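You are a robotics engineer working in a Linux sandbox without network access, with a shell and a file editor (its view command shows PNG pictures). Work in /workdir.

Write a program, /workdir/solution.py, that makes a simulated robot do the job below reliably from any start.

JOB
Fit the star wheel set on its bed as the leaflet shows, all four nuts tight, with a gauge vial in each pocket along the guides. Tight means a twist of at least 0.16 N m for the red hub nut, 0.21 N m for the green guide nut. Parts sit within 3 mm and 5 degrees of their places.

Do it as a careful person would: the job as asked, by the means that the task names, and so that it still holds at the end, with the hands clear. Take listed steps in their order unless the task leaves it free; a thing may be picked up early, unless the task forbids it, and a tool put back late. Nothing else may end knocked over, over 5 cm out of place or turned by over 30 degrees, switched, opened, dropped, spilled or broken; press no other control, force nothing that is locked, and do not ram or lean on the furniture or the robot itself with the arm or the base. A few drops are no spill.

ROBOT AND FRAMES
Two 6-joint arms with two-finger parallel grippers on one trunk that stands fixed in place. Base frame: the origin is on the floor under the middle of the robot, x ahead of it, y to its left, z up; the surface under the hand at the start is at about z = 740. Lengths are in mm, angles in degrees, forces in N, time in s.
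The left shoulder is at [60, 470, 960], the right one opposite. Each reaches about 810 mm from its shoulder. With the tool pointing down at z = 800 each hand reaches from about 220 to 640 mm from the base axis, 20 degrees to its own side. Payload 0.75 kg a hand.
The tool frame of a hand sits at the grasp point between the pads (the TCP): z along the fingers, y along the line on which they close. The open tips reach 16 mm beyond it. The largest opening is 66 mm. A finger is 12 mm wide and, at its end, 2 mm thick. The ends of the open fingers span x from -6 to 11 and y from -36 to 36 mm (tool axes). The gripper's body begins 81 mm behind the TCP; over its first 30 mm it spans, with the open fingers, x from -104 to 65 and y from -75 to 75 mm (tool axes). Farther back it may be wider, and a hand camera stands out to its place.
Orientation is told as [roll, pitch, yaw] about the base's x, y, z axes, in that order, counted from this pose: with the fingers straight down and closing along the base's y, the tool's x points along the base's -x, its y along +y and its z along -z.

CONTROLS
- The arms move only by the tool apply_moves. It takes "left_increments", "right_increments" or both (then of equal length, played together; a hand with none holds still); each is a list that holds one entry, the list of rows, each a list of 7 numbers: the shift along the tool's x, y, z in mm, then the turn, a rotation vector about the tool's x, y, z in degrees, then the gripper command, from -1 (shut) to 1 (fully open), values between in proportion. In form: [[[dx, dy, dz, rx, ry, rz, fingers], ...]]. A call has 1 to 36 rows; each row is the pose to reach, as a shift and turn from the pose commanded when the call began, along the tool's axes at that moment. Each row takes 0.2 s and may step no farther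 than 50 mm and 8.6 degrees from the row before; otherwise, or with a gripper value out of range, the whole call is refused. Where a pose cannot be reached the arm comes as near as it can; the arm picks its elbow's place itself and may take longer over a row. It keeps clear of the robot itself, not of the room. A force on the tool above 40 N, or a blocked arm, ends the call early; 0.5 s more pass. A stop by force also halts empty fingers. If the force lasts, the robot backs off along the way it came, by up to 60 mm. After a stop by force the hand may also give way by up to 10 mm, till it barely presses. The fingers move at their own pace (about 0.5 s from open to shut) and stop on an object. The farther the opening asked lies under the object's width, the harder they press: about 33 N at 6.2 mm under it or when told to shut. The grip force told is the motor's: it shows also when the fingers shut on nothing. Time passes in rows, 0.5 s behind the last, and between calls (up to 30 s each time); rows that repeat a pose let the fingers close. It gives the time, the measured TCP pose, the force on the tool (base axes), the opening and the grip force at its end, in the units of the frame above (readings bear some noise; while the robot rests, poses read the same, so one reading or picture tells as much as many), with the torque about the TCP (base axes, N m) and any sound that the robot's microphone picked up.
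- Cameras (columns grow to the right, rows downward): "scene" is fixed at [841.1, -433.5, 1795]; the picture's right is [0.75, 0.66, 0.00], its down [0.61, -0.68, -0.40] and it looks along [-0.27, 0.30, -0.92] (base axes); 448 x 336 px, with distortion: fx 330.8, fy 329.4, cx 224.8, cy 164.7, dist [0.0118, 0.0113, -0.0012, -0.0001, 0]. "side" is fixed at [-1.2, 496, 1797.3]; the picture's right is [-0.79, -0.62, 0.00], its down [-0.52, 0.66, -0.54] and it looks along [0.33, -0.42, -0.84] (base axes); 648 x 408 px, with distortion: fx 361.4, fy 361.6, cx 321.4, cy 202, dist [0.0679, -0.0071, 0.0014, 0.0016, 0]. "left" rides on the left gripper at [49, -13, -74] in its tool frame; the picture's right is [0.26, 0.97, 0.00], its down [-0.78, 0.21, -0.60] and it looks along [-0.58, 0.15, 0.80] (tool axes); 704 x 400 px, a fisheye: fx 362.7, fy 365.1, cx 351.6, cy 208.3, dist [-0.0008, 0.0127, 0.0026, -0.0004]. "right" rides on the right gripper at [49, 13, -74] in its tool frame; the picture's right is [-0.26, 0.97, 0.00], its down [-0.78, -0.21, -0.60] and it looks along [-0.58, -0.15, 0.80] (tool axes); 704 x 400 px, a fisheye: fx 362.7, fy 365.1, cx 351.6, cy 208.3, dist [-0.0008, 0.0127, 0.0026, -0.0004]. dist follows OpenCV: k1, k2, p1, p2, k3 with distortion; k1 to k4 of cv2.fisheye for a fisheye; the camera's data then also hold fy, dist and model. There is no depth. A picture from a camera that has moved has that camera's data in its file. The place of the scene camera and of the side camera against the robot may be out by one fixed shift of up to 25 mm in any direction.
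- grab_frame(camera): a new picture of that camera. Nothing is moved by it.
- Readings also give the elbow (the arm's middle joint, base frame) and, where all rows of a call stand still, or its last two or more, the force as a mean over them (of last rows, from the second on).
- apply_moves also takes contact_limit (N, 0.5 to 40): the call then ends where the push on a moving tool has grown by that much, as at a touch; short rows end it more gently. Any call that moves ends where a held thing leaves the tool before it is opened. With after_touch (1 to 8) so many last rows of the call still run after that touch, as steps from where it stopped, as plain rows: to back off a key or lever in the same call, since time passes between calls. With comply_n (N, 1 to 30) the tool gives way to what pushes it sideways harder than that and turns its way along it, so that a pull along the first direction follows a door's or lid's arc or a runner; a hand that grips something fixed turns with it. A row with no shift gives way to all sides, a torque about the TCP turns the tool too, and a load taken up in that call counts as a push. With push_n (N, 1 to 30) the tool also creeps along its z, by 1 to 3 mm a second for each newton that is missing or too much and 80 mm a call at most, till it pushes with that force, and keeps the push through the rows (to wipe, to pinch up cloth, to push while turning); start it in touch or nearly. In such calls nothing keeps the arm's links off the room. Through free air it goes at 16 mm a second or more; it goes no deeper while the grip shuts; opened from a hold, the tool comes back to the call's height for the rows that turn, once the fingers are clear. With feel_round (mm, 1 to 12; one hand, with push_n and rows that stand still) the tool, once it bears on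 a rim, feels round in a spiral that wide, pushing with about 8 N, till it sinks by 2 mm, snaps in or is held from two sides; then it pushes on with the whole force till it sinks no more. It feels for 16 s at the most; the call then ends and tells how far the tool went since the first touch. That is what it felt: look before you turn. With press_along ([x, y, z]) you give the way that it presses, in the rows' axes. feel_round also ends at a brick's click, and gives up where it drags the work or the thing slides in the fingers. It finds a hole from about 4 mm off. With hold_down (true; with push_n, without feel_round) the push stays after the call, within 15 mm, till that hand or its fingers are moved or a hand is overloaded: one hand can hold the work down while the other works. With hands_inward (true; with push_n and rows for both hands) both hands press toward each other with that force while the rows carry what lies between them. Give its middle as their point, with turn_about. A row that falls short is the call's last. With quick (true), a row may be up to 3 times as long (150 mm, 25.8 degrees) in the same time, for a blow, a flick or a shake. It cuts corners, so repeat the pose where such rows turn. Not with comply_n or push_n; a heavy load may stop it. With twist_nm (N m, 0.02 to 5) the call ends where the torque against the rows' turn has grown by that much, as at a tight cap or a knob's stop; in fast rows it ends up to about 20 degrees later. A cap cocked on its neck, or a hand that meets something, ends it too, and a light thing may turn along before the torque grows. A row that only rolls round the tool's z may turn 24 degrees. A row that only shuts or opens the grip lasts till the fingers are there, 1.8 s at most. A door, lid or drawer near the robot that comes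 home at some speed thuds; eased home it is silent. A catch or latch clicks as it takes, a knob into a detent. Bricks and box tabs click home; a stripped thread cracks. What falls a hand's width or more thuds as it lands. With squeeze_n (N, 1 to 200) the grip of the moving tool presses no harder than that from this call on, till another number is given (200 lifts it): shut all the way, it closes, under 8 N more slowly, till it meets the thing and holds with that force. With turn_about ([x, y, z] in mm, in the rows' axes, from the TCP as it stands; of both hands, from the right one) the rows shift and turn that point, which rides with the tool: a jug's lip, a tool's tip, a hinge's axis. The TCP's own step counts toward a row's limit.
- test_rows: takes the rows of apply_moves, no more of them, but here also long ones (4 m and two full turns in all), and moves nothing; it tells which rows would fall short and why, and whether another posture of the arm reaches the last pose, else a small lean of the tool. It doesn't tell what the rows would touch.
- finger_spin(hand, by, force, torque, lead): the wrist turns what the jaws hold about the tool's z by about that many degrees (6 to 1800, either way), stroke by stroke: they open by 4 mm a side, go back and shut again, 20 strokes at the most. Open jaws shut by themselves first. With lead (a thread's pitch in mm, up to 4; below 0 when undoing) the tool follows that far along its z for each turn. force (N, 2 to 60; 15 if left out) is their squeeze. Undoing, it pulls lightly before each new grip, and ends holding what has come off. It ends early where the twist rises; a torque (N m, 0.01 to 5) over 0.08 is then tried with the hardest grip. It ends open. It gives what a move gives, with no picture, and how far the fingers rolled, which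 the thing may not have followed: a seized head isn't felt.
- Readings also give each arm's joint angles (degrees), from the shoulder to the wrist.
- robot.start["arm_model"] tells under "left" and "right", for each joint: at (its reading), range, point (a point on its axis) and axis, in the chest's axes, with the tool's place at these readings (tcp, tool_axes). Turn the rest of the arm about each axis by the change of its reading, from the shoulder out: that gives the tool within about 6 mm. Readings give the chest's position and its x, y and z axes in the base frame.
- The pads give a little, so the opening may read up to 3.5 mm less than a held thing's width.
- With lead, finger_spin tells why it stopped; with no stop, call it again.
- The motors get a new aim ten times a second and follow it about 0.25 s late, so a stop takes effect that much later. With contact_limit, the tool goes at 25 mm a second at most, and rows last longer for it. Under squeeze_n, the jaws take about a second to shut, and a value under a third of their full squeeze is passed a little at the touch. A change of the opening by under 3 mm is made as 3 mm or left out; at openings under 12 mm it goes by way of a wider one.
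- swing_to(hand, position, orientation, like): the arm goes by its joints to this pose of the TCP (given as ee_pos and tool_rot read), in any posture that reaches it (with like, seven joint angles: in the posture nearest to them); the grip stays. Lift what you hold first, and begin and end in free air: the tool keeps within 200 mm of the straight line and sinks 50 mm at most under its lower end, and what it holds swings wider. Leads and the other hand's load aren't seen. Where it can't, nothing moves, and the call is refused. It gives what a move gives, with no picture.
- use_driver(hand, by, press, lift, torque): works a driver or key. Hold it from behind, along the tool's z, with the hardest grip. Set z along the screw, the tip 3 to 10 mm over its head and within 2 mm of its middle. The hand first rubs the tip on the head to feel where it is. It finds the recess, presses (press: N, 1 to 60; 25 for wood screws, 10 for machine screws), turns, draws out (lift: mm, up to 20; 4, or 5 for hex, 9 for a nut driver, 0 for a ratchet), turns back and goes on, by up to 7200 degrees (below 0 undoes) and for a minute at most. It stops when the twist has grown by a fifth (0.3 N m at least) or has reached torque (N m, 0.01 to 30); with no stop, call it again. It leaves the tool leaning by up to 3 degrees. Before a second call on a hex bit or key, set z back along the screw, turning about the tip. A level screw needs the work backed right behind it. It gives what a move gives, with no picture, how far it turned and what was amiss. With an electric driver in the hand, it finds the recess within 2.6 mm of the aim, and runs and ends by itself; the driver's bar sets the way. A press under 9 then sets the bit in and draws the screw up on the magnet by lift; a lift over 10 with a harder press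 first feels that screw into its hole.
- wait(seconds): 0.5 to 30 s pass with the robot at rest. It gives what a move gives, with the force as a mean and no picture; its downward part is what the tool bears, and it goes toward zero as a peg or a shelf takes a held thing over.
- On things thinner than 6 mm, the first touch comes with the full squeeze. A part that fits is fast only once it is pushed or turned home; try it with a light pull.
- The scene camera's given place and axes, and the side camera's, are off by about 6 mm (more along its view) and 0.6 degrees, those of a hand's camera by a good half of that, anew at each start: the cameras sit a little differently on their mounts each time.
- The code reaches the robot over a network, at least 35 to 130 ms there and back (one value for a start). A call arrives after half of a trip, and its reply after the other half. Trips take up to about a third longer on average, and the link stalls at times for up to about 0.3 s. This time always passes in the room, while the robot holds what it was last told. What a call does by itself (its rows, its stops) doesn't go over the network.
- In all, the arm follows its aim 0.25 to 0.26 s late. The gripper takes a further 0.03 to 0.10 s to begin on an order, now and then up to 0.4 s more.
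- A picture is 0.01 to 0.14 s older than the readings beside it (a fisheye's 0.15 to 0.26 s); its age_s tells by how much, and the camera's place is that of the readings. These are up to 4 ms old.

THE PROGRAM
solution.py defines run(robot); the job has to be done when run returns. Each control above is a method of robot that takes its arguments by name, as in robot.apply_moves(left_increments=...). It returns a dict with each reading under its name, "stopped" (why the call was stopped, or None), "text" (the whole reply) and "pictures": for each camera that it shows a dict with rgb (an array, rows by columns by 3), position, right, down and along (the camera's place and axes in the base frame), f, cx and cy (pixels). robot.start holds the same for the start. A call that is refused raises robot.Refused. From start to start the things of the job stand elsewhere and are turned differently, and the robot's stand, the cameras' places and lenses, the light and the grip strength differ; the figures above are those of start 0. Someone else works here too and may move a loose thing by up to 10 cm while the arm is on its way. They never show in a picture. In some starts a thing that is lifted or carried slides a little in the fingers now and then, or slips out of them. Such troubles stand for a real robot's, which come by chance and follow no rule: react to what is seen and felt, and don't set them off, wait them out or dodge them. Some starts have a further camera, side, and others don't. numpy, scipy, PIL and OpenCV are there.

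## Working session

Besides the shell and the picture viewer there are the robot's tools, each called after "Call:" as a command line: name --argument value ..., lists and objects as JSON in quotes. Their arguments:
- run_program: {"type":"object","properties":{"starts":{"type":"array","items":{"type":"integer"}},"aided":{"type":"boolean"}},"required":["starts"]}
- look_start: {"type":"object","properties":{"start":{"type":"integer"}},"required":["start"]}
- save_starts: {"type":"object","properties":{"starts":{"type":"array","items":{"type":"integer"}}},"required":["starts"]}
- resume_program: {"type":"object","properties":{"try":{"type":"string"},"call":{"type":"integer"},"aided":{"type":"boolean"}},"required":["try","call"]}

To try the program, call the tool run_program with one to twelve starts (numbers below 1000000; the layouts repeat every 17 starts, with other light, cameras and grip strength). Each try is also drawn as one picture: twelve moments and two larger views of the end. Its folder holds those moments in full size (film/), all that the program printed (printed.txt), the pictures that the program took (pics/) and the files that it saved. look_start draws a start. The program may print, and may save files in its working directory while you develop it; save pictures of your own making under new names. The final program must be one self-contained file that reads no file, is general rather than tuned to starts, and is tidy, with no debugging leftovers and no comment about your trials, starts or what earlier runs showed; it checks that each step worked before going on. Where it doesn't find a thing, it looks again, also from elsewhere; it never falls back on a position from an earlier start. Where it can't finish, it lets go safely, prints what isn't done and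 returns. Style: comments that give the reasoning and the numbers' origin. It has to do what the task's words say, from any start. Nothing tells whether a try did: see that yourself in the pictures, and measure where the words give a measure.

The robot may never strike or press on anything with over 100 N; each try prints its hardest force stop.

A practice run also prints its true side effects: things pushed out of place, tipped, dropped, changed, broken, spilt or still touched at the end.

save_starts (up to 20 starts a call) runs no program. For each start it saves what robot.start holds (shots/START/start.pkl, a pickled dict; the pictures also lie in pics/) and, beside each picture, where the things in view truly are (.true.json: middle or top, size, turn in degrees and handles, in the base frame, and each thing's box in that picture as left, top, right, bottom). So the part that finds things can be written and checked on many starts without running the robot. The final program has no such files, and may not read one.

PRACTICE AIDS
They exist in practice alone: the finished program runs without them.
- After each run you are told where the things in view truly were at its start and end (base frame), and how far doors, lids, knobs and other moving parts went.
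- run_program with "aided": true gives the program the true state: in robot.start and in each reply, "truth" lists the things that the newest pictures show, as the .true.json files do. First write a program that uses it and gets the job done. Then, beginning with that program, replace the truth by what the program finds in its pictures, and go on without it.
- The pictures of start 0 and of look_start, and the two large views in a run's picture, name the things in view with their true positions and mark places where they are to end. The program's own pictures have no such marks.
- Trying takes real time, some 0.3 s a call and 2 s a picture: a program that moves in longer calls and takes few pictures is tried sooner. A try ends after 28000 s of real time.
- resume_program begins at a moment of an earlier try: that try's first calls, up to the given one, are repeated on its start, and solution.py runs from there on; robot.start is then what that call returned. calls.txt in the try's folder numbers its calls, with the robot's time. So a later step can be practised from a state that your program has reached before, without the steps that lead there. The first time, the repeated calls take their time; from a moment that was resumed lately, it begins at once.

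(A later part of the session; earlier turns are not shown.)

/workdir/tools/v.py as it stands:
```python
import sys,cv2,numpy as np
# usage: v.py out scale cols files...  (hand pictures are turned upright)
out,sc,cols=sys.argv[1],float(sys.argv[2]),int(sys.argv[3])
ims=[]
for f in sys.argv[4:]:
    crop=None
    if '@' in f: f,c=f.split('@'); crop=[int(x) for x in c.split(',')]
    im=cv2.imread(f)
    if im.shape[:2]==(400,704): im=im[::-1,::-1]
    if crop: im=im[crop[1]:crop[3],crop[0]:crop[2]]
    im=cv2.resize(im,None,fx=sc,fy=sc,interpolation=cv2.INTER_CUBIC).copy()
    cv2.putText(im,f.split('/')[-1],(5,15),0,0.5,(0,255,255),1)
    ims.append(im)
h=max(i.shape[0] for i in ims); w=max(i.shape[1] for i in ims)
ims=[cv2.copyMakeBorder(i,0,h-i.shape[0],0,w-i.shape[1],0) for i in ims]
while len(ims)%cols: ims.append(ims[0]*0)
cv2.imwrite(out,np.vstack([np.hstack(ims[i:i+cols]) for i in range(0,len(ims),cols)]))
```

```bash
cd /workdir && cut -c1-200 runs/006_start0/printed.txt | head -50; ls runs/006_start0 runs/006_start0/pics | grep -v json | tr '\n' ' '
```

```text
           t=2.6 cmd [ 350. -350. 1050.] [-0.  0.  0.] err [ 0.7  1.4 -4.4] [-0.3  1.  -0.1] f [4.4 2.1 2.3] tq [-8.  9. -2.] w 65.9 q [ 22.6  -7.6   0.  101.4   0.1  87.3  22.6] 
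go         t=6.6 cmd [660.  90. 960.] [ -0.  -55.  -22.3] err [-3.1  0.2  1.2] [-0.2  0.8  0.3] f [-4.8  3.6  0.5] tq [12.  9.  3.] w 65.9 q [ 35.4  44.7   0.   55.6 -22.8  28.1  28.6] 
wait       t=8.2 cmd [660.  90. 960.] [ -0.  -55.  -22.3] err [-2.4  0.   1.8] [-0.3  0.7  0.2] f [-4.2  3.4 -0.2] tq [5. 9. 9.] w 65.9 q [ 35.4  44.8   0.   55.4 -22.8  28.   28.6] 
wait       t=10.8 cmd [660.  90. 960.] [ -0.  -55.  -22.3] err [-2.  -0.1  2.1] [-0.4  0.7  0.3] f [-4.4  3.5  0.1] tq [3. 9. 8.] w 65.9 q [ 35.4  44.8   0.   55.3 -22.8  28.   28.6] 
go         t=12.7 cmd [ 700.  130. 1010.] [ -0. -75. -18.] err [  2.3  -1.2 -22.7] [0.3 1.8 0. ] f [ 4.8 -2.9 -3.9] tq [-6.  5. -6.] w 65.9 q [ 31.5  44.5   0.   62.4 -88.4  12.8  92.5] 
go         t=14.4 cmd [ 730.  160. 1040.] [ -0.  -80.  -19.8] err [  0.6  -1.1 -20.3] [0.3 1.8 0.1] f [-0.8  0.3 -0.7] tq [ 1.  0. 14.] w 65.9 q [  26.7   44.7    0.    59.  -104.5    6.9  106.3] 
go         t=16.3 cmd [730. 160. 970.] [  0.  -70.  -19.8] err [-0.9 -1.4  3.2] [-0.6  0.4 -0.3] f [-3.4  3.5  2. ] tq [-9. -5. -6.] w 65.9 q [ 26.5  47.5   0.   57.3 -46.2   8.   48.7] 
go         t=18.6 cmd [ 700.   70. 1020.] [ -0. -78. -27.] err [-0.8  3.2  3.6] [-0.2  0.3  0.3] f [-1.9  3.   2.6] tq [-6. -3. -5.] w 65.9 q [ 33.6  47.9   0.   51.8 -68.8   7.1  70.3] 
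go         t=21.6 cmd [560. 100. 950.] [ -0.  -30.  -36.5] err [ -0.3   1.6 -21.9] [0.8 1.8 0.3] f [ 3.2 -1.  -1.4] tq [ -5. -12.  -2.] w 65.9 q [36.3 38.1  0.  62.5  0.5 51.4 -0.1] 
go         t=23.4 cmd [600.  60. 900.] [ -0.  -35.  -37.2] err [-1.6  2.5  3. ] [-0.3  0.5  0.2] f [-6.   4.1  0. ] tq [10. 16. -2.] w 65.9 q [37.  48.8  0.  50.   0.7 46.5 -0.3] 
go         t=25.3 cmd [660.  50. 880.] [  0. -55. -35.] err [-1.7 -0.9  2.9] [-0.1  0.5 -0.2] f [-6.   3.8  1.3] tq [11. 15.  0.] w 65.9 q [35.  55.3  0.  50.8  0.9 19.3 -0.6] 
go         t=27.6 cmd [600. 120. 880.] [  0.  -22.  -32.9] err [ -4.7   2.  -22.8] [0.6 2.  0.1] f [-0.9  0.2 -2.7] tq [ -9. -10.   2.] w 65.9 q [32.9 52.6  0.  46.9  0.6 60.5 -0.1] 
go         t=29.7 cmd [540.  60. 850.] [  0.  -40.  -40.5] err [ -1.5   2.7 -18.9] [1.1 1.9 0.3] f [ 6.3 -4.3 -1.3] tq [10. 12.  0.] w 65.9 q [40.3 42.6  0.  77.7  0.7 21.9 -0.4] 
go         t=31.9 cmd [520. 120. 830.] [  0.  -50.  -27.3] err [ -0.4   2.  -14.5] [ 0.7  1.3 -0. ] f [ 3.8 -1.5 -3.5] tq [  0.  11. -11.] w 65.9 q [  40.5   36.2    0.   100.7 -114.7   10.8  123.9] 
go         t=34.9 cmd [620. 180. 850.] [ -0.  -35.  -67.4] err [-1.9 -2.1  3.3] [-0.4 -0.1 -0.3] f [-6.9  2.   0.5] tq [-1. -9.  8.] w 65.9 q [  19.8   48.2    0.    61.1 -146.2  -50.5  114.9] 
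go         t=37.0 cmd [500.  20. 880.] [  0.  -35.  -20.6] err [ 42.6  59.2 -30.3] [ -4.5   4.5 -16.4] f [ 6.3 -0.6 -1.9] tq [-87.  86.  58.] w 65.9 q [  37.4   41.     0.    75.  -170.4  -31.   175.4
go         t=39.3 cmd [600.  60. 900.] [  0.  -40.  -37.2] err [ 56.5  28.  -11.1] [ -1.4   0.7 -18.5] f [-9.1  4.4 -0.9] tq [ -3. -16.   5.] w 65.9 q [  27.4   62.1    0.    29.2 -156.5  -54.6  144.3
2 1        t=40.1 cmd [600.  60. 901.] [  0.  -40.  -37.2] err [ 56.4  28.1 -11.9] [ -1.4   0.7 -18.5] f [-8.7  4.4 -0.4] tq [  0. -12.   3.] w 65.9 q [  27.4   62.1    0.    29.2 -156.5  -54.7  144.3
2 1        t=40.9 cmd [600.  60. 902.] [  0.  -40.  -37.2] err [ 56.3  28.2 -13. ] [ -1.4   0.8 -18.6] f [-7.   3.2 -0.5] tq [ -2. -11.   3.] w 65.9 q [  27.3   62.1    0.    29.1 -156.5  -54.8  144.3
2 1        t=41.7 cmd [600.  60. 903.] [  0.  -40.  -37.2] err [ 56.2  28.3 -14. ] [ -1.4   0.8 -18.6] f [-5.9  2.8  0.9] tq [ -4. -15.   6.] w 65.9 q [  27.3   62.1    0.    29.1 -156.5  -54.9  144.3
2 1        t=42.5 cmd [600.  60. 904.] [  0.  -40.  -37.2] err [ 56.   28.4 -15.1] [ -1.3   0.9 -18.6] f [-5.4  2.3 -0.4] tq [ -2. -13.   2.] w 65.9 q [  27.3   62.2    0.    29.  -156.5  -55.   144.3
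2 2        t=43.3 cmd [600.  60. 906.] [  0.  -40.  -37.2] err [ 55.1  28.9 -17.8] [ -1.3   1.1 -18.6] f [-8.2  4.  -0.5] tq [ -4. -10.   4.] w 65.9 q [  27.3   62.1    0.    29.  -156.5  -55.2  144.3
2 2        t=44.1 cmd [600.  60. 908.] [  0.  -40.  -37.2] err [ 55.5  29.4 -19.7] [ -1.3   1.1 -18.6] f [-3.1  1.7 -1.2] tq [ -6. -14.   6.] w 65.9 q [  27.3   62.2    0.    28.9 -156.5  -55.3  144.4
2 4        t=44.9 cmd [600.  60. 912.] [  0.  -40.  -37.2] err [ 56.   28.8 -15.5] [ -1.4   1.1 -18.7] f [-2.9  0.8  1. ] tq [ 0. -5.  0.] w 65.9 q [  27.3   62.1    0.    27.8 -156.6  -56.3  144.9] 
2 -1       t=45.7 cmd [600.  60. 911.] [  0.  -40.  -37.2] err [ 56.   28.8 -14.7] [ -1.4   1.  -18.7] f [ 3.1 -1.3  1.5] tq [ 7.  8. -7.] w 65.9 q [  27.3   62.1    0.    27.7 -156.6  -56.3  144.8] 
2 -1       t=46.5 cmd [600.  60. 910.] [  0.  -40.  -37.2] err [ 56.5  28.7 -11.6] [ -1.5   0.7 -18.7] f [-9.5  3.6 -0.7] tq [-3. -5.  0.] w 65.9 q [  27.2   62.     0.    27.7 -156.6  -56.2  144.7] 
2 -1       t=47.3 cmd [600.  60. 909.] [  0.  -40.  -37.2] err [ 56.6  28.6 -10.4] [ -1.5   0.7 -18.7] f [-4.9  1.1  0.5] tq [7. 3. 2.] w 65.9 q [  27.2   62.     0.    27.6 -156.6  -56.2  144.7] 
2 -1       t=48.1 cmd [600.  60. 908.] [  0.  -40.  -37.2] err [ 55.1  29.5 -20.3] [ -1.3   1.4 -18.7] f [ 5.  -2.4  0.9] tq [11.  9. -5.] w 65.9 q [  27.2   62.3    0.    28.8 -156.4  -55.6  144.4] 
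2 -2       t=48.9 cmd [600.  60. 906.] [  0.  -40.  -37.2] err [ 54.8  29.5 -20. ] [ -1.3   1.4 -18.7] f [ 5.5 -3.4  0.3] tq [12.  7. -4.] w 65.9 q [  27.2   62.3    0.    29.1 -156.3  -55.3  144.2] 
2 -2       t=49.7 cmd [600.  60. 904.] [  0.  -40.  -37.2] err [ 54.8  29.5 -18.3] [ -1.3   1.4 -18.7] f [-2.5  0.3 -1.1] tq [ 4. 11. -6.] w 65.9 q [  27.2   62.3    0.    29.3 -156.3  -55.1  144.2] 
2 -4       t=50.5 cmd [600.  60. 900.] [  0.  -40.  -37.2] err [ 55.3  29.5 -18.8] [ -1.3   1.3 -18.7] f [ 4.9 -2.3  1.2] tq [ 8. 11. -3.] w 65.9 q [  27.2   62.4    0.    29.9 -156.1  -54.4  143.7] 
2 -4       t=51.4 cmd [600.  60. 896.] [  0.  -40.  -37.2] err [ 54.8  29.8 -20.4] [ -1.2   1.5 -18.7] f [ 5.6 -2.4  1. ] tq [13.  8. -8.] w 65.9 q [  27.2   62.5    0.    30.7 -155.9  -53.7  143.4] 
2 4        t=52.2 cmd [600.  60. 900.] [  0.  -40.  -37.2] err [ 54.8  29.9 -24.2] [ -1.2   1.5 -18.7] f [ 2.4 -1.2 -0.9] tq [ -3. -10.   4.] w 65.9 q [  27.2   62.5    0.    30.7 -155.9  -53.7  143.4
0 1        t=53.0 cmd [601.  60. 900.] [  0.  -40.  -37.2] err [ 54.1  29.5 -20.2] [ -1.3   1.3 -18.8] f [-6.4  3.3 -1.2] tq [-4. -9.  4.] w 65.9 q [  27.2   62.3    0.    30.3 -155.9  -54.1  143.4] 
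0 1        t=53.8 cmd [602.  60. 900.] [  0.  -40.  -37.2] err [ 54.5  28.5 -11.7] [ -1.5   0.7 -18.8] f [-8.2  4.8  0. ] tq [ -6. -12.   2.] w 65.9 q [  27.2   62.2    0.    29.2 -156.   -54.6  143.7
0 1        t=54.7 cmd [603.  60. 900.] [  0.  -40.  -37.2] err [55.  27.9 -9.8] [ -1.6   0.5 -18.8] f [-9.1  4.  -0.2] tq [-5. -9.  6.] w 65.9 q [  27.2   62.9    0.    27.4 -156.3  -55.4  144.2] 
0 1        t=55.5 cmd [604.  60. 900.] [  0.  -40.  -37.2] err [55.3 26.9 -9.9] [ -1.6   0.5 -18.9] f [-8.9  4.4 -0.2] tq [-11. -10.   4.] w 65.9 q [  27.2   64.2    0.    25.1 -156.5  -56.5  144.7] 
0 2        t=56.3 cmd [606.  60. 900.] [  0.  -40.  -37.2] err [ 54.7  26.4 -10.7] [ -1.6   0.5 -18.8] f [-7.9  3.7  0. ] tq [-13. -11.  10.] w 65.9 q [  27.2   65.2    0.    23.1 -156.7  -57.4  145.1
0 2        t=57.1 cmd [608.  60. 900.] [  0.  -40.  -37.2] err [56.5 24.8  9.8] [ -2.1  -1.  -18.7] f [-6.1  3.3  3.3] tq [-6. -7.  3.] w 65.9 q [  27.2   67.2    0.    15.8 -157.6  -60.8  146.8] 
0 4        t=57.9 cmd [612.  60. 900.] [  0.  -40.  -37.2] err [53.1 24.6 13.2] [ -2.2  -1.2 -18.8] f [-7.   2.9  2.2] tq [-9. -9.  5.] w 65.9 q [  27.2   67.2    0.    15.3 -157.7  -60.9  146.9] 
0 -1       t=58.7 cmd [611.  60. 900.] [  0.  -40.  -37.2] err [54.  24.7 13.4] [ -2.2  -1.3 -18.9] f [-4.3  2.3  1.6] tq [-5. -7.  2.] w 65.9 q [  27.2   66.9    0.    15.9 -157.6  -60.7  146.7] 
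0 -1       t=59.7 cmd [610.  60. 900.] [  0.  -40.  -37.2] err [ 51.2  27.1 -19.3] [ -1.2   1.4 -18.7] f [ 3.5 -1.8  0.5] tq [ 8.  6. -5.] w 65.9 q [  27.2   67.6    0.    19.5 -157.4  -59.2  146.1] 
0 -1       t=60.5 cmd [609.  60. 900.] [  0.  -40.  -37.2] err [ 49.6  28.4 -36.8] [ -0.9   2.7 -18.7] f [ 8.1 -4.  -0.9] tq [10. 10. -3.] w 65.9 q [  27.2   68.1    0.    21.5 -157.1  -58.2  145.7] 
0 -1       t=61.3 cmd [608.  60. 900.] [  0.  -40.  -37.2] err [ 49.1  29.2 -41. ] [ -0.8   2.9 -18.6] f [ 9.2 -4.8 -0.5] tq [ 7.  8. -8.] w 65.9 q [  27.2   67.2    0.    23.9 -156.8  -57.   145.1] 
0 -2       t=62.2 cmd [606.  60. 900.] [  0.  -40.  -37.2] err [ 49.4  30.3 -40.8] [ -0.8   3.1 -18.6] f [10.1 -5.5 -1.6] tq [ 9. 10. -5.] w 65.9 q [  27.2   65.5    0.    27.3 -156.4  -55.6  144.3] 
0 -2       t=63.0 cmd [604.  60. 900.] [  0.  -40.  -37.2] err [ 49.8  31.5 -40.4] [ -0.8   2.9 -18.5] f [10.6 -5.5 -1. ] tq [ 8.  9. -9.] w 65.9 q [  27.2   64.4    0.    29.5 -156.2  -54.5  143.9] 
0 -4       t=63.8 cmd [600.  60. 900.] [  0.  -40.  -37.2] err [ 49.9  33.2 -39.5] [ -0.8   2.9 -18.5] f [11.5 -4.4 -1.5] tq [ 7.  8. -5.] w 65.9 q [  27.2   62.     0.    34.1 -155.4  -52.5  142.7] 
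0 -4       t=64.6 cmd [596.  60. 900.] [  0.  -40.  -37.2] err [ 50.8  34.8 -38.2] [ -0.8   2.9 -18.5] f [10.  -4.9 -1.6] tq [11. 11. -3.] w 65.9 q [  27.2   60.3    0.    37.2 -155.   -51.1  141.9] 
0 4        t=65.4 cmd [600.  60. 900.] [  0.  -40.  -37.2] err [ 50.2  32.5 -24.1] [ -1.2   1.7 -18.6] f [-4.6  3.  -1.7] tq [ -9. -10.   4.] w 65.9 q [  27.2   60.1    0.    35.4 -155.1  -51.8  142.2
1 1        t=66.2 cmd [600.  61. 900.] [  0.  -40.  -37.2] err [ 50.7  31.5 -23.5] [ -1.3   1.6 -18.7] f [-2.9  2.1 -0.9] tq [ -3. -10.   3.] w 65.9 q [  27.2   60.1    0.    35.3 -155.1  -51.9  142.2
runs/006_start0: calls.txt film film.png log.pkl pics printed.txt solution.py  runs/006_start0/pics: 000_left.png 000_right.png 000_scene.png 000_side.png 006_left.png 009_left.png 011_left.png 013_left.png 016_left.png 018_left.png 020_left.png 023_left.png 025_left.png 027_left.png 030_left.png 032_left.png 035_left.png 093_left.png 095_left.png 098_left.png 100_left.png 103_left.png 
```

```bash
cd /workdir && P=runs/006_start0/pics; python3 tools/v.py view/a.png 1.4 2 $P/006_left.png $P/009_left.png $P/011_left.png $P/013_left.png $P/016_left.png; python3 tools/v.py view/b.png 1.4 2 $P/018_left.png $P/020_left.png $P/023_left.png $P/025_left.png $P/027_left.png $P/030_left.png $P/032_left.png $P/100_left.png
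```

```text
(no output)
```

View /workdir/view/a.png

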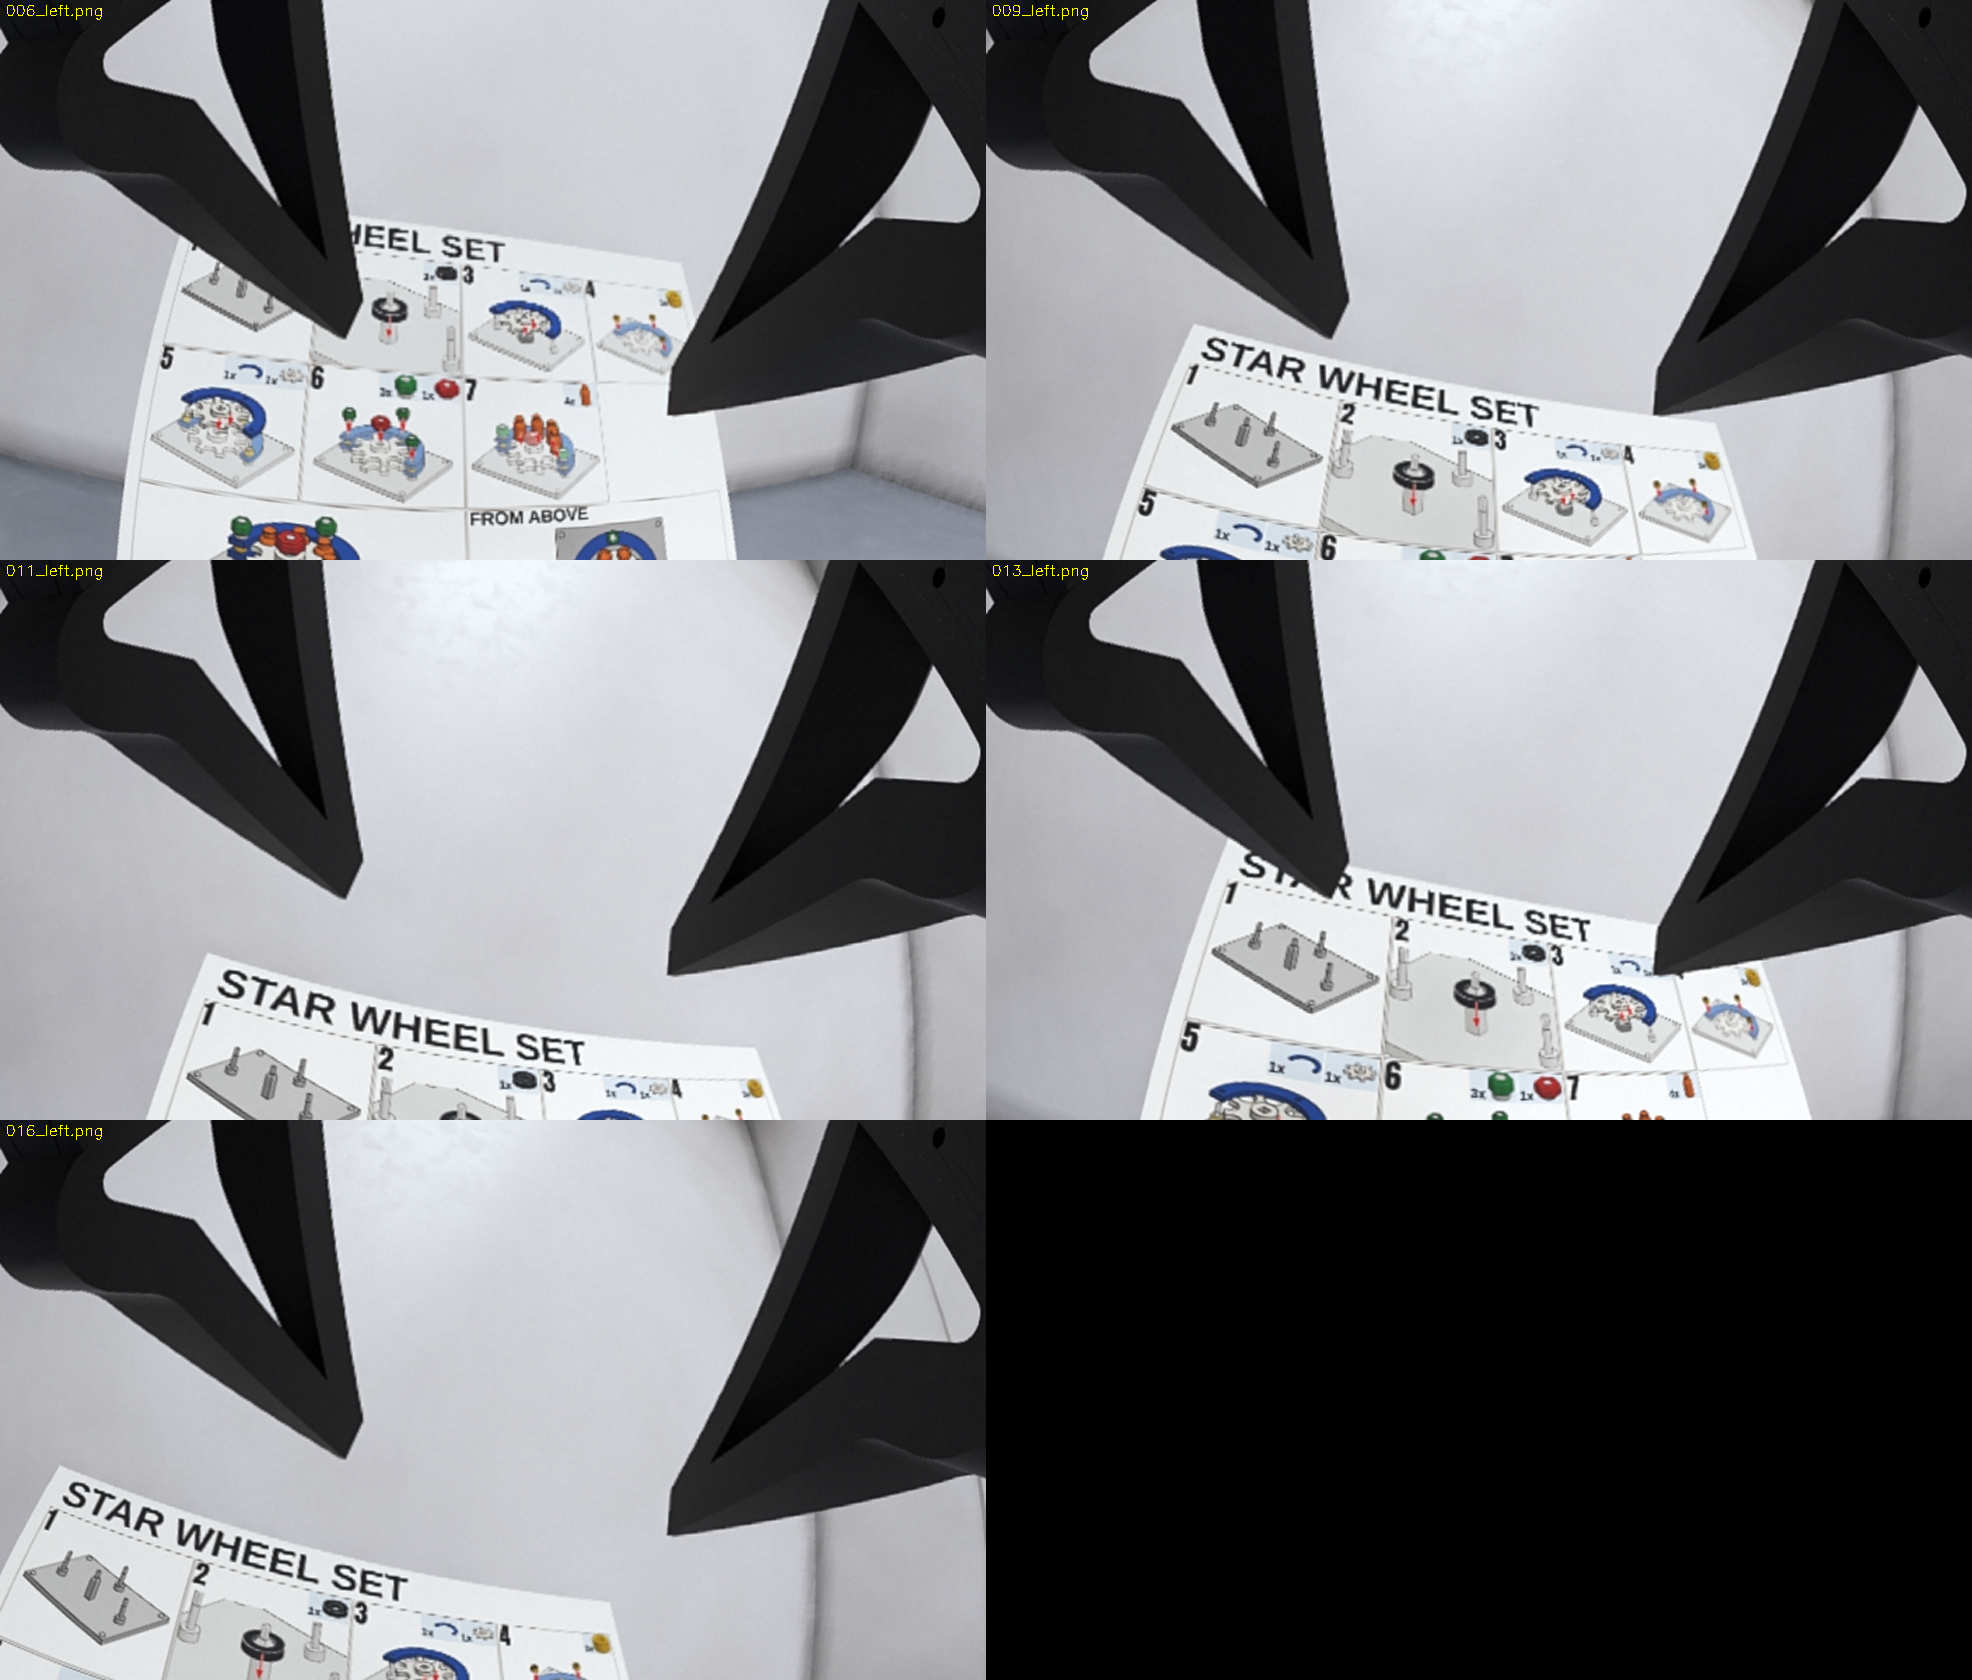

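View /workdir/view/b.png

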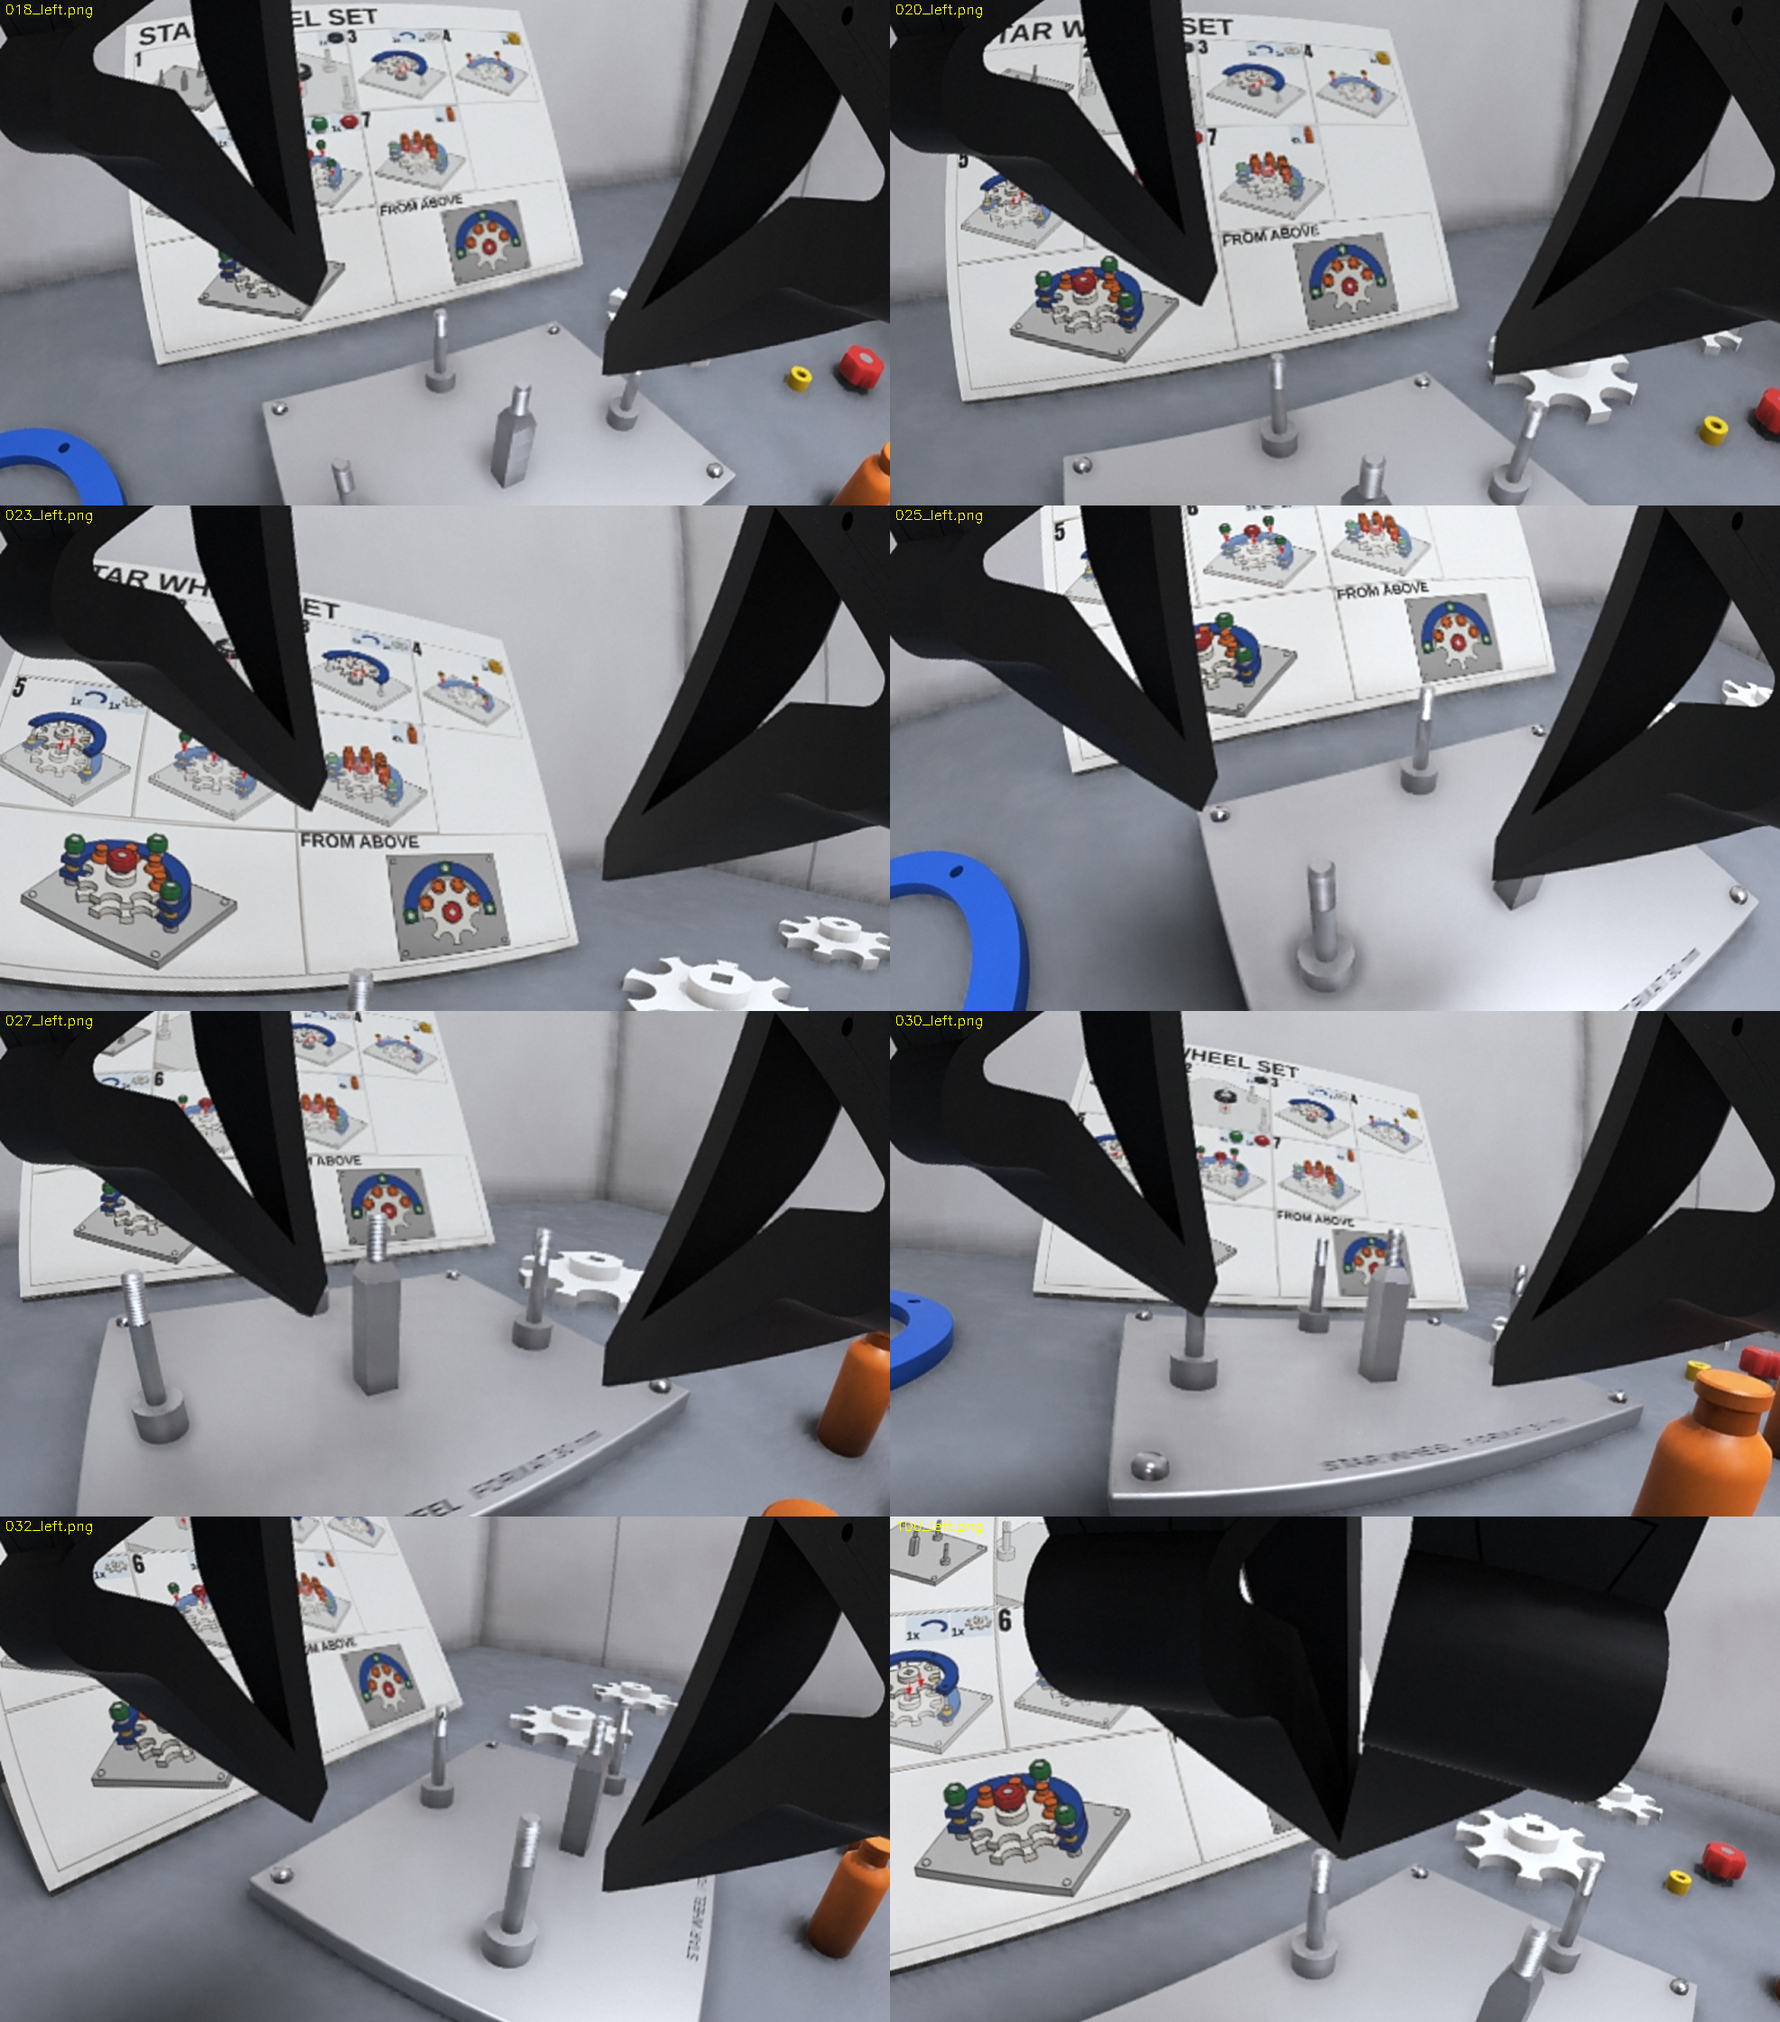

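```bash
cd /workdir && cat > dev/kin.py <<'E'
import numpy as np, cv2, pickle, time
from scipy.spatial.transform import Rotation as Rot
np.set_printoptions(precision=2,suppress=True,linewidth=220)
R0=np.diag([-1.,1,-1])
def rot(rpy): return Rot.from_euler('xyz',rpy,degrees=True).as_matrix()@R0
def rpy(R): return Rot.from_matrix(R@R0).as_euler('xyz',degrees=True)
def rv(R): return Rot.from_matrix(R).as_rotvec(degrees=True)
def mat(v): return Rot.from_rotvec(v,degrees=True).as_matrix()
def Rx(a): a=np.radians(a); c,s=np.cos(a),np.sin(a); return np.array([[1,0,0],[0,c,-s],[0,s,c]])
def Ry(a): a=np.radians(a); c,s=np.cos(a),np.sin(a); return np.array([[c,0,s],[0,1,0],[-s,0,c]])
def Rz(a): a=np.radians(a); c,s=np.cos(a),np.sin(a); return np.array([[c,-s,0],[s,c,0],[0,0,1]])
UP,OFF,FORE,HAND=300.,59.55,300.,199.74
UPL=np.hypot(UP,OFF); UPA=np.degrees(np.arctan2(OFF,UP))
TOOL=Ry(90)
def shoulder(side): return np.array([60,470. if side=='left' else -470.,960.])
def qread(side,q7):
    q=np.delete(np.array(q7,float),2)
    return q*np.array([-1,1,1,-1,1,-1]) if side=='left' else q
def fk(side,q):
    A=Rz(q[0])@Ry(q[1]); e=shoulder(side)+A@[OFF,0,UP]; B=A@Ry(q[2]-90); w=e+B[:,0]*FORE
    C=B@Rx(q[3])@Ry(q[4])@Rx(q[5]); return w+C[:,0]*HAND, C@TOOL
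def ik(side,p,R,near=None):
    w=p-HAND*R[:,2]-shoulder(side); h=np.hypot(w[0],w[1]); d=np.linalg.norm(w)
    if d>UPL+FORE-1e-6: return None
    bend=np.degrees(np.arccos((d*d-UPL**2-FORE**2)/(2*UPL*FORE))); a=np.degrees(np.arccos((d*d+UPL**2-FORE**2)/(2*UPL*d)))
    q0=np.degrees(np.arctan2(w[1],w[0])); q1=90-UPA-a-np.degrees(np.arctan2(w[2],h)); q2=bend+UPA
    M=(Rz(q0)@Ry(q1+q2-90)).T@R@TOOL.T
    q4=np.degrees(np.arccos(np.clip(M[0,0],-1,1))); q3=np.degrees(np.arctan2(M[1,0],-M[2,0])); q5=np.degrees(np.arctan2(M[0,1],M[0,2]))
    wrap=lambda x:(x+180)%360-180
    c=[np.array([q0,q1,q2,q3,q4,q5]),np.array([q0,q1,q2,wrap(q3+180),-q4,wrap(q5+180)])]
    return c[0] if near is None else min(c,key=lambda q:np.abs(q-near).sum())
E
cat > dev/t.py <<'E'
exec(open('dev/kin.py').read())
for e in pickle.load(open('runs/006_start0/log.pkl','rb'))[:14]:
    q=qread('left',e['q']); p,R=fk('left',q); print(p-e['p'],rv(R@e['R'].T),ik('left',e['p'],e['R'],q)-q, (ik('left',e['cp'],e['cR'],q)-ik('left',e['p'],e['R'],q)))
for s in range(4):
  d=pickle.load(open(f'shots/{s}/start.pkl','rb'))
  for side in('left','right'):
    p,R=fk(side,qread(side,d['arm_model'][side]['at'])); print(p-d[side+'_ee_pos'],rv(R@rot(d[side+'_tool_rot']).T), p-[0,0,960]-d['arm_model'][side]['tcp'])
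    c=d['pictures'][side]; R=rot(d[side+'_tool_rot']); print('   cam',R.T@(c['position']-d[side+'_ee_pos']),np.round(R.T@c['right'],4).tolist(),np.round(R.T@c['along'],4).tolist(),c['cx'],c['cy'],c['dist'])
E
python3 dev/t.py
```

```text
[-0.28 -0.1   0.17] [ 0.06  0.   -0.09] [ 0.01  0.05 -0.06  0.09  0.   -0.18] [ 0.08  0.34  0.04  0.8  -0.79 -0.06]
[-0.34 -0.31 -0.08] [ 0.04  0.01 -0.1 ] [ 0.02  0.04 -0.08 -0.06  0.07  0.01] [-0.08 -2.08  0.57  1.41  0.24 -0.83]
[-0.06 -0.14 -0.52] [ 0.09  0.06 -0.05] [ 0.   -0.03  0.01  0.45  0.05 -0.52] [ 0.06 -1.34 -0.28  1.5   0.04 -0.94]
[ 0.12  0.16 -0.19] [0.13 0.02 0.04] [ 0.01 -0.03  0.07  0.1  -0.13 -0.2 ] [-0.04  0.3   0.18  6.44  0.05 -5.88]
[-0.02 -0.23  0.6 ] [ 0.06 -0.03 -0.11] [-0.01  0.01  0.1   1.09  0.07 -1.18] [-0.13  0.84 -0.75  1.81 -0.22 -1.49]
[-0.33 -0.12 -0.3 ] [ 0.06  0.08 -0.06] [ 0.02 -0.03  0.03  0.03 -0.1  -0.05] [-0.22 -1.83 -0.37  0.47  0.3  -0.05]
[-0.28 -0.22 -0.3 ] [ 0.1   0.05 -0.14] [ 0.02 -0.06  0.1   0.03 -0.14 -0.15] [-0.23  0.82 -0.9   0.67 -0.12 -0.15]
[0.39 0.43 0.03] [-0.02  0.02  0.09] [-0.04 -0.02  0.04 -0.08 -0.02  0.13] [ 0.05  0.35  0.1   0.98 -0.86 -0.73]
[-0.03 -0.45  0.51] [ 0.01 -0.   -0.09] [ 0.03 -0.04  0.18  0.02 -0.14 -0.06] [-0.08 -1.43 -1.18  0.58  0.61 -0.04]
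[0.13 0.2  0.24] [ 0.09  0.05 -0.06] [-0.03  0.    0.09  0.06 -0.2  -0.15] [-0.17 -1.94  0.61  0.64 -0.77 -0.25]
[ 0.25 -0.03 -0.2 ] [ 0.05  0.07 -0.05] [-0.04 -0.05  0.1   0.44  0.12 -0.51] [-0.28 -1.65  0.5   0.4   0.56 -0.4 ]
[0.02 0.04 0.24] [ 0.06 -0.07 -0.01] [ 0.02  0.05 -0.04 -0.08 -0.05  0.01] [ 0.13  0.49 -0.45  0.53  0.01 -0.4 ]
[ 0.17  0.1  -0.09] [ 0.02  0.03 -0.06] [-0.03 -0.04  0.06  0.09  0.08 -0.15] [ -13.47    0.98   -7.6  -145.06   73.23  130.63]
[-0.26  0.03  0.01] [ 0.09 -0.07 -0.09] [ 0.02  0.1  -0.17 -0.04 -0.06 -0.12] [  -9.93  -13.76   22.32 -154.86   88.27  142.12]
[-0.06  0.13  0.  ] [-0.    0.02 -0.04] [-0.06  0.03  0.  ]
   cam [ 48.53 -11.7  -74.81] [0.258, 0.9662, 0.0007] [-0.5769, 0.1534, 0.8022] 351.6 208.3 [-0.    0.01  0.   -0.  ]
[0.04 0.04 0.02] [-0.04  0.03  0.03] [-0.06  0.04  0.02]
   cam [ 48.79  12.35 -73.27] [-0.2548, 0.967, 0.0016] [-0.5768, -0.1533, 0.8023] 351.6 208.3 [-0.    0.01  0.   -0.  ]
[-0.3   0.08 -0.06] [ 0.05  0.09 -0.01] [-0.1  -0.02 -0.06]
   cam [ 48.3  -12.37 -74.52] [0.2568, 0.9664, -0.0018] [-0.5753, 0.1544, 0.8031] 351.6 208.3 [-0.    0.01  0.   -0.  ]
[-0.09  0.12  0.17] [0.03 0.05 0.04] [-0.09  0.02 -0.03]
   cam [ 48.79  12.87 -73.75] [-0.2562, 0.9667, -0.0006] [-0.576, -0.1521, 0.8032] 351.6 208.3 [-0.    0.01  0.   -0.  ]
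[0.03 0.14 0.07] [-0.    0.09 -0.01] [-0.07  0.04 -0.03]
   cam [ 48.7  -13.4  -74.61] [0.2564, 0.9666, 0.0002] [-0.5757, 0.1525, 0.8032] 351.6 208.3 [-0.    0.01  0.   -0.  ]
[-0.09  0.17  0.11] [-0.01  0.06  0.04] [-0.09  0.07  0.01]
   cam [ 48.13  13.27 -73.83] [-0.2563, 0.9667, 0.0009] [-0.5762, -0.1535, 0.8027] 351.6 208.3 [-0.    0.01  0.   -0.  ]
[0.02 0.03 0.26] [0.03 0.06 0.  ] [-0.08  0.03  0.06]
   cam [ 48.7  -13.77 -74.94] [0.2571, 0.9664, 0.0009] [-0.5762, 0.1526, 0.8028] 351.6 208.3 [-0.    0.01  0.   -0.  ]
[-0.05  0.02  0.12] [-0.04  0.09  0.05] [-0.05  0.02  0.02]
   cam [ 48.26  13.3  -73.72] [-0.2553, 0.9669, 0.0024] [-0.576, -0.1541, 0.8028] 351.6 208.3 [-0.    0.01  0.   -0.  ]
```

```bash
cd /workdir && cat > dev/base1.py <<'E'
LOG=[]
class Arm:
    def __init__(s,robot,side):
        s.robot=robot; s.side=side; s.S=shoulder(side); s.take(robot.start); s.cq=s.q.copy(); s.cp,s.cR=fk(side,s.cq); s.g=1.
    def take(s,r):
        s.r=r; s.p=np.array(r[s.side+'_ee_pos']); s.R=rot(r[s.side+'_tool_rot']); s.qr=qread(s.side,r[s.side+'_joint angles']); s.f=np.array(r[s.side+'_wrist_force']); s.w=r[s.side+'_width']; s.tq=np.array(r[s.side+'_torque'])
        s.q=s.qr.copy()
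        for _ in range(2):
            p,R=fk(s.side,s.q); J=jac(s.side,s.q)
            A=np.vstack([J[:3]/0.07,J[3:]/0.05,np.eye(6)/0.04]); b=np.r_[(s.p-p)/0.07,rv(s.R@R.T)/0.05,(s.qr-s.q)/0.04]
            s.q=s.q+np.linalg.lstsq(A,b,rcond=None)[0]
    def say(s,m=''):
        print(f"{m:10s} t={s.r['t']:.1f} q",s.q,'c-q',s.cq-s.q,'perr',np.round(s.p-s.cp,1),'f',s.f,'tq',np.round(s.tq*100),'w',s.w,s.r['stopped'] or '')
    def lean(s,p,lean,turn=0,roll=0):
        d=np.array(p,float)-s.S
        return rot([0,-lean,np.degrees(np.arctan2(d[1],d[0]))+turn])@mat([0,0,roll])
    def swing(s,p,R):
        s.take(s.robot.swing_to(hand=s.side,position=list(map(float,p)),orientation=rpy(R).tolist())); s.cp,s.cR=np.array(p,float),R; s.cq=ik(s.side,s.cp,s.cR,s.q)
    def rows(s,qs,gs=None,**k):
        poses=[fk(s.side,q) for q in qs]
        rows=[[*(s.cR.T@(p-s.cp)),*rv(s.cR.T@R),s.g if gs is None else gs[i]] for i,(p,R) in enumerate(poses)]
        s.take(s.robot.apply_moves(**{s.side+'_increments':[[list(map(float,r)) for r in rows]]},**k))
        s.cp,s.cR=poses[-1]; s.cq=np.array(qs[-1])
        if gs is not None: s.g=gs[-1]
    def goq(s,q,step=4,hold=0,**k):
        n=int(max(1,np.ceil(np.abs((q-s.cq)*[1.5,1.7,1.3,.8,1,.8]).max()/step)))
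        qs=[s.cq+(q-s.cq)*i/n for i in range(1,n+1)]+[q]*hold
        for i in range(0,len(qs),36): s.rows(qs[i:i+36],**k)
    def go(s,p,R,**k): s.goq(ik(s.side,np.array(p,float),R),**k)
    def grip(s,g,n=4,**k): s.rows([s.cq]*n,[g]*n,**k)
    def wait(s,t): s.take(s.robot.wait(seconds=t))
    def pic(s,tag=''):
        r=s.robot.grab_frame(camera=s.side); p=r['pictures'][s.side]
        LOG.append(dict(tag=tag,side=s.side,pic=p,p=s.p,R=s.R,q=s.q,w=s.w,cq=s.cq,truth=r.get('truth'))); return p
def jac(side,q):
    p,R=fk(side,q); J=np.zeros((6,6))
    for i in range(6):
        d=np.zeros(6); d[i]=0.01; p2,R2=fk(side,q+d); J[:,i]=np.r_[p2-p,rv(R2@R.T)]/0.01
    return J
def save(): pickle.dump(LOG,open('log.pkl','wb'))
E
cat > dev/e2.py <<'E'
def run(robot):
    L,R=Arm(robot,'left'),Arm(robot,'right')
    R.swing([350,-300,1000],rot([0,0,0])); R.say()
    L.swing([400,150,1000],rot([0,0,0])); L.say()
    p=[560,70,880]; L.go(p,L.lean(p,28),hold=2); L.say('go')
    q0=L.cq.copy()
    for j in range(6):
        for d in (-2,-1.5,-1,-.5,0,.25,.5,.75,1,.75,.5,.25,0,-.5,-1,-1.5,-2,-2.5,0):
            e=np.zeros(6); e[j]=d; L.goq(q0+e); L.say(f'{j} {d}')
            if d in(-2,1): L.pic(f'j{j} {d}')
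    L.wait(5); L.say('wait'); L.wait(20); L.say('wait')
    p=[400,100,950]; L.go(p,rot([0,-40,-10]),hold=2); L.say('go')
    R.go([330,-70,960],rot([0,-50,90]),hold=2); R.say(); R.pic('side')
    L.grip(-1); R.pic('side')
    R.go([300,-130,960],rot([0,-50,70]),hold=2); R.say(); R.pic('side')
    save()
E
cat dev/kin.py dev/base1.py dev/e2.py > solution.py
```

```text
(no output)
```

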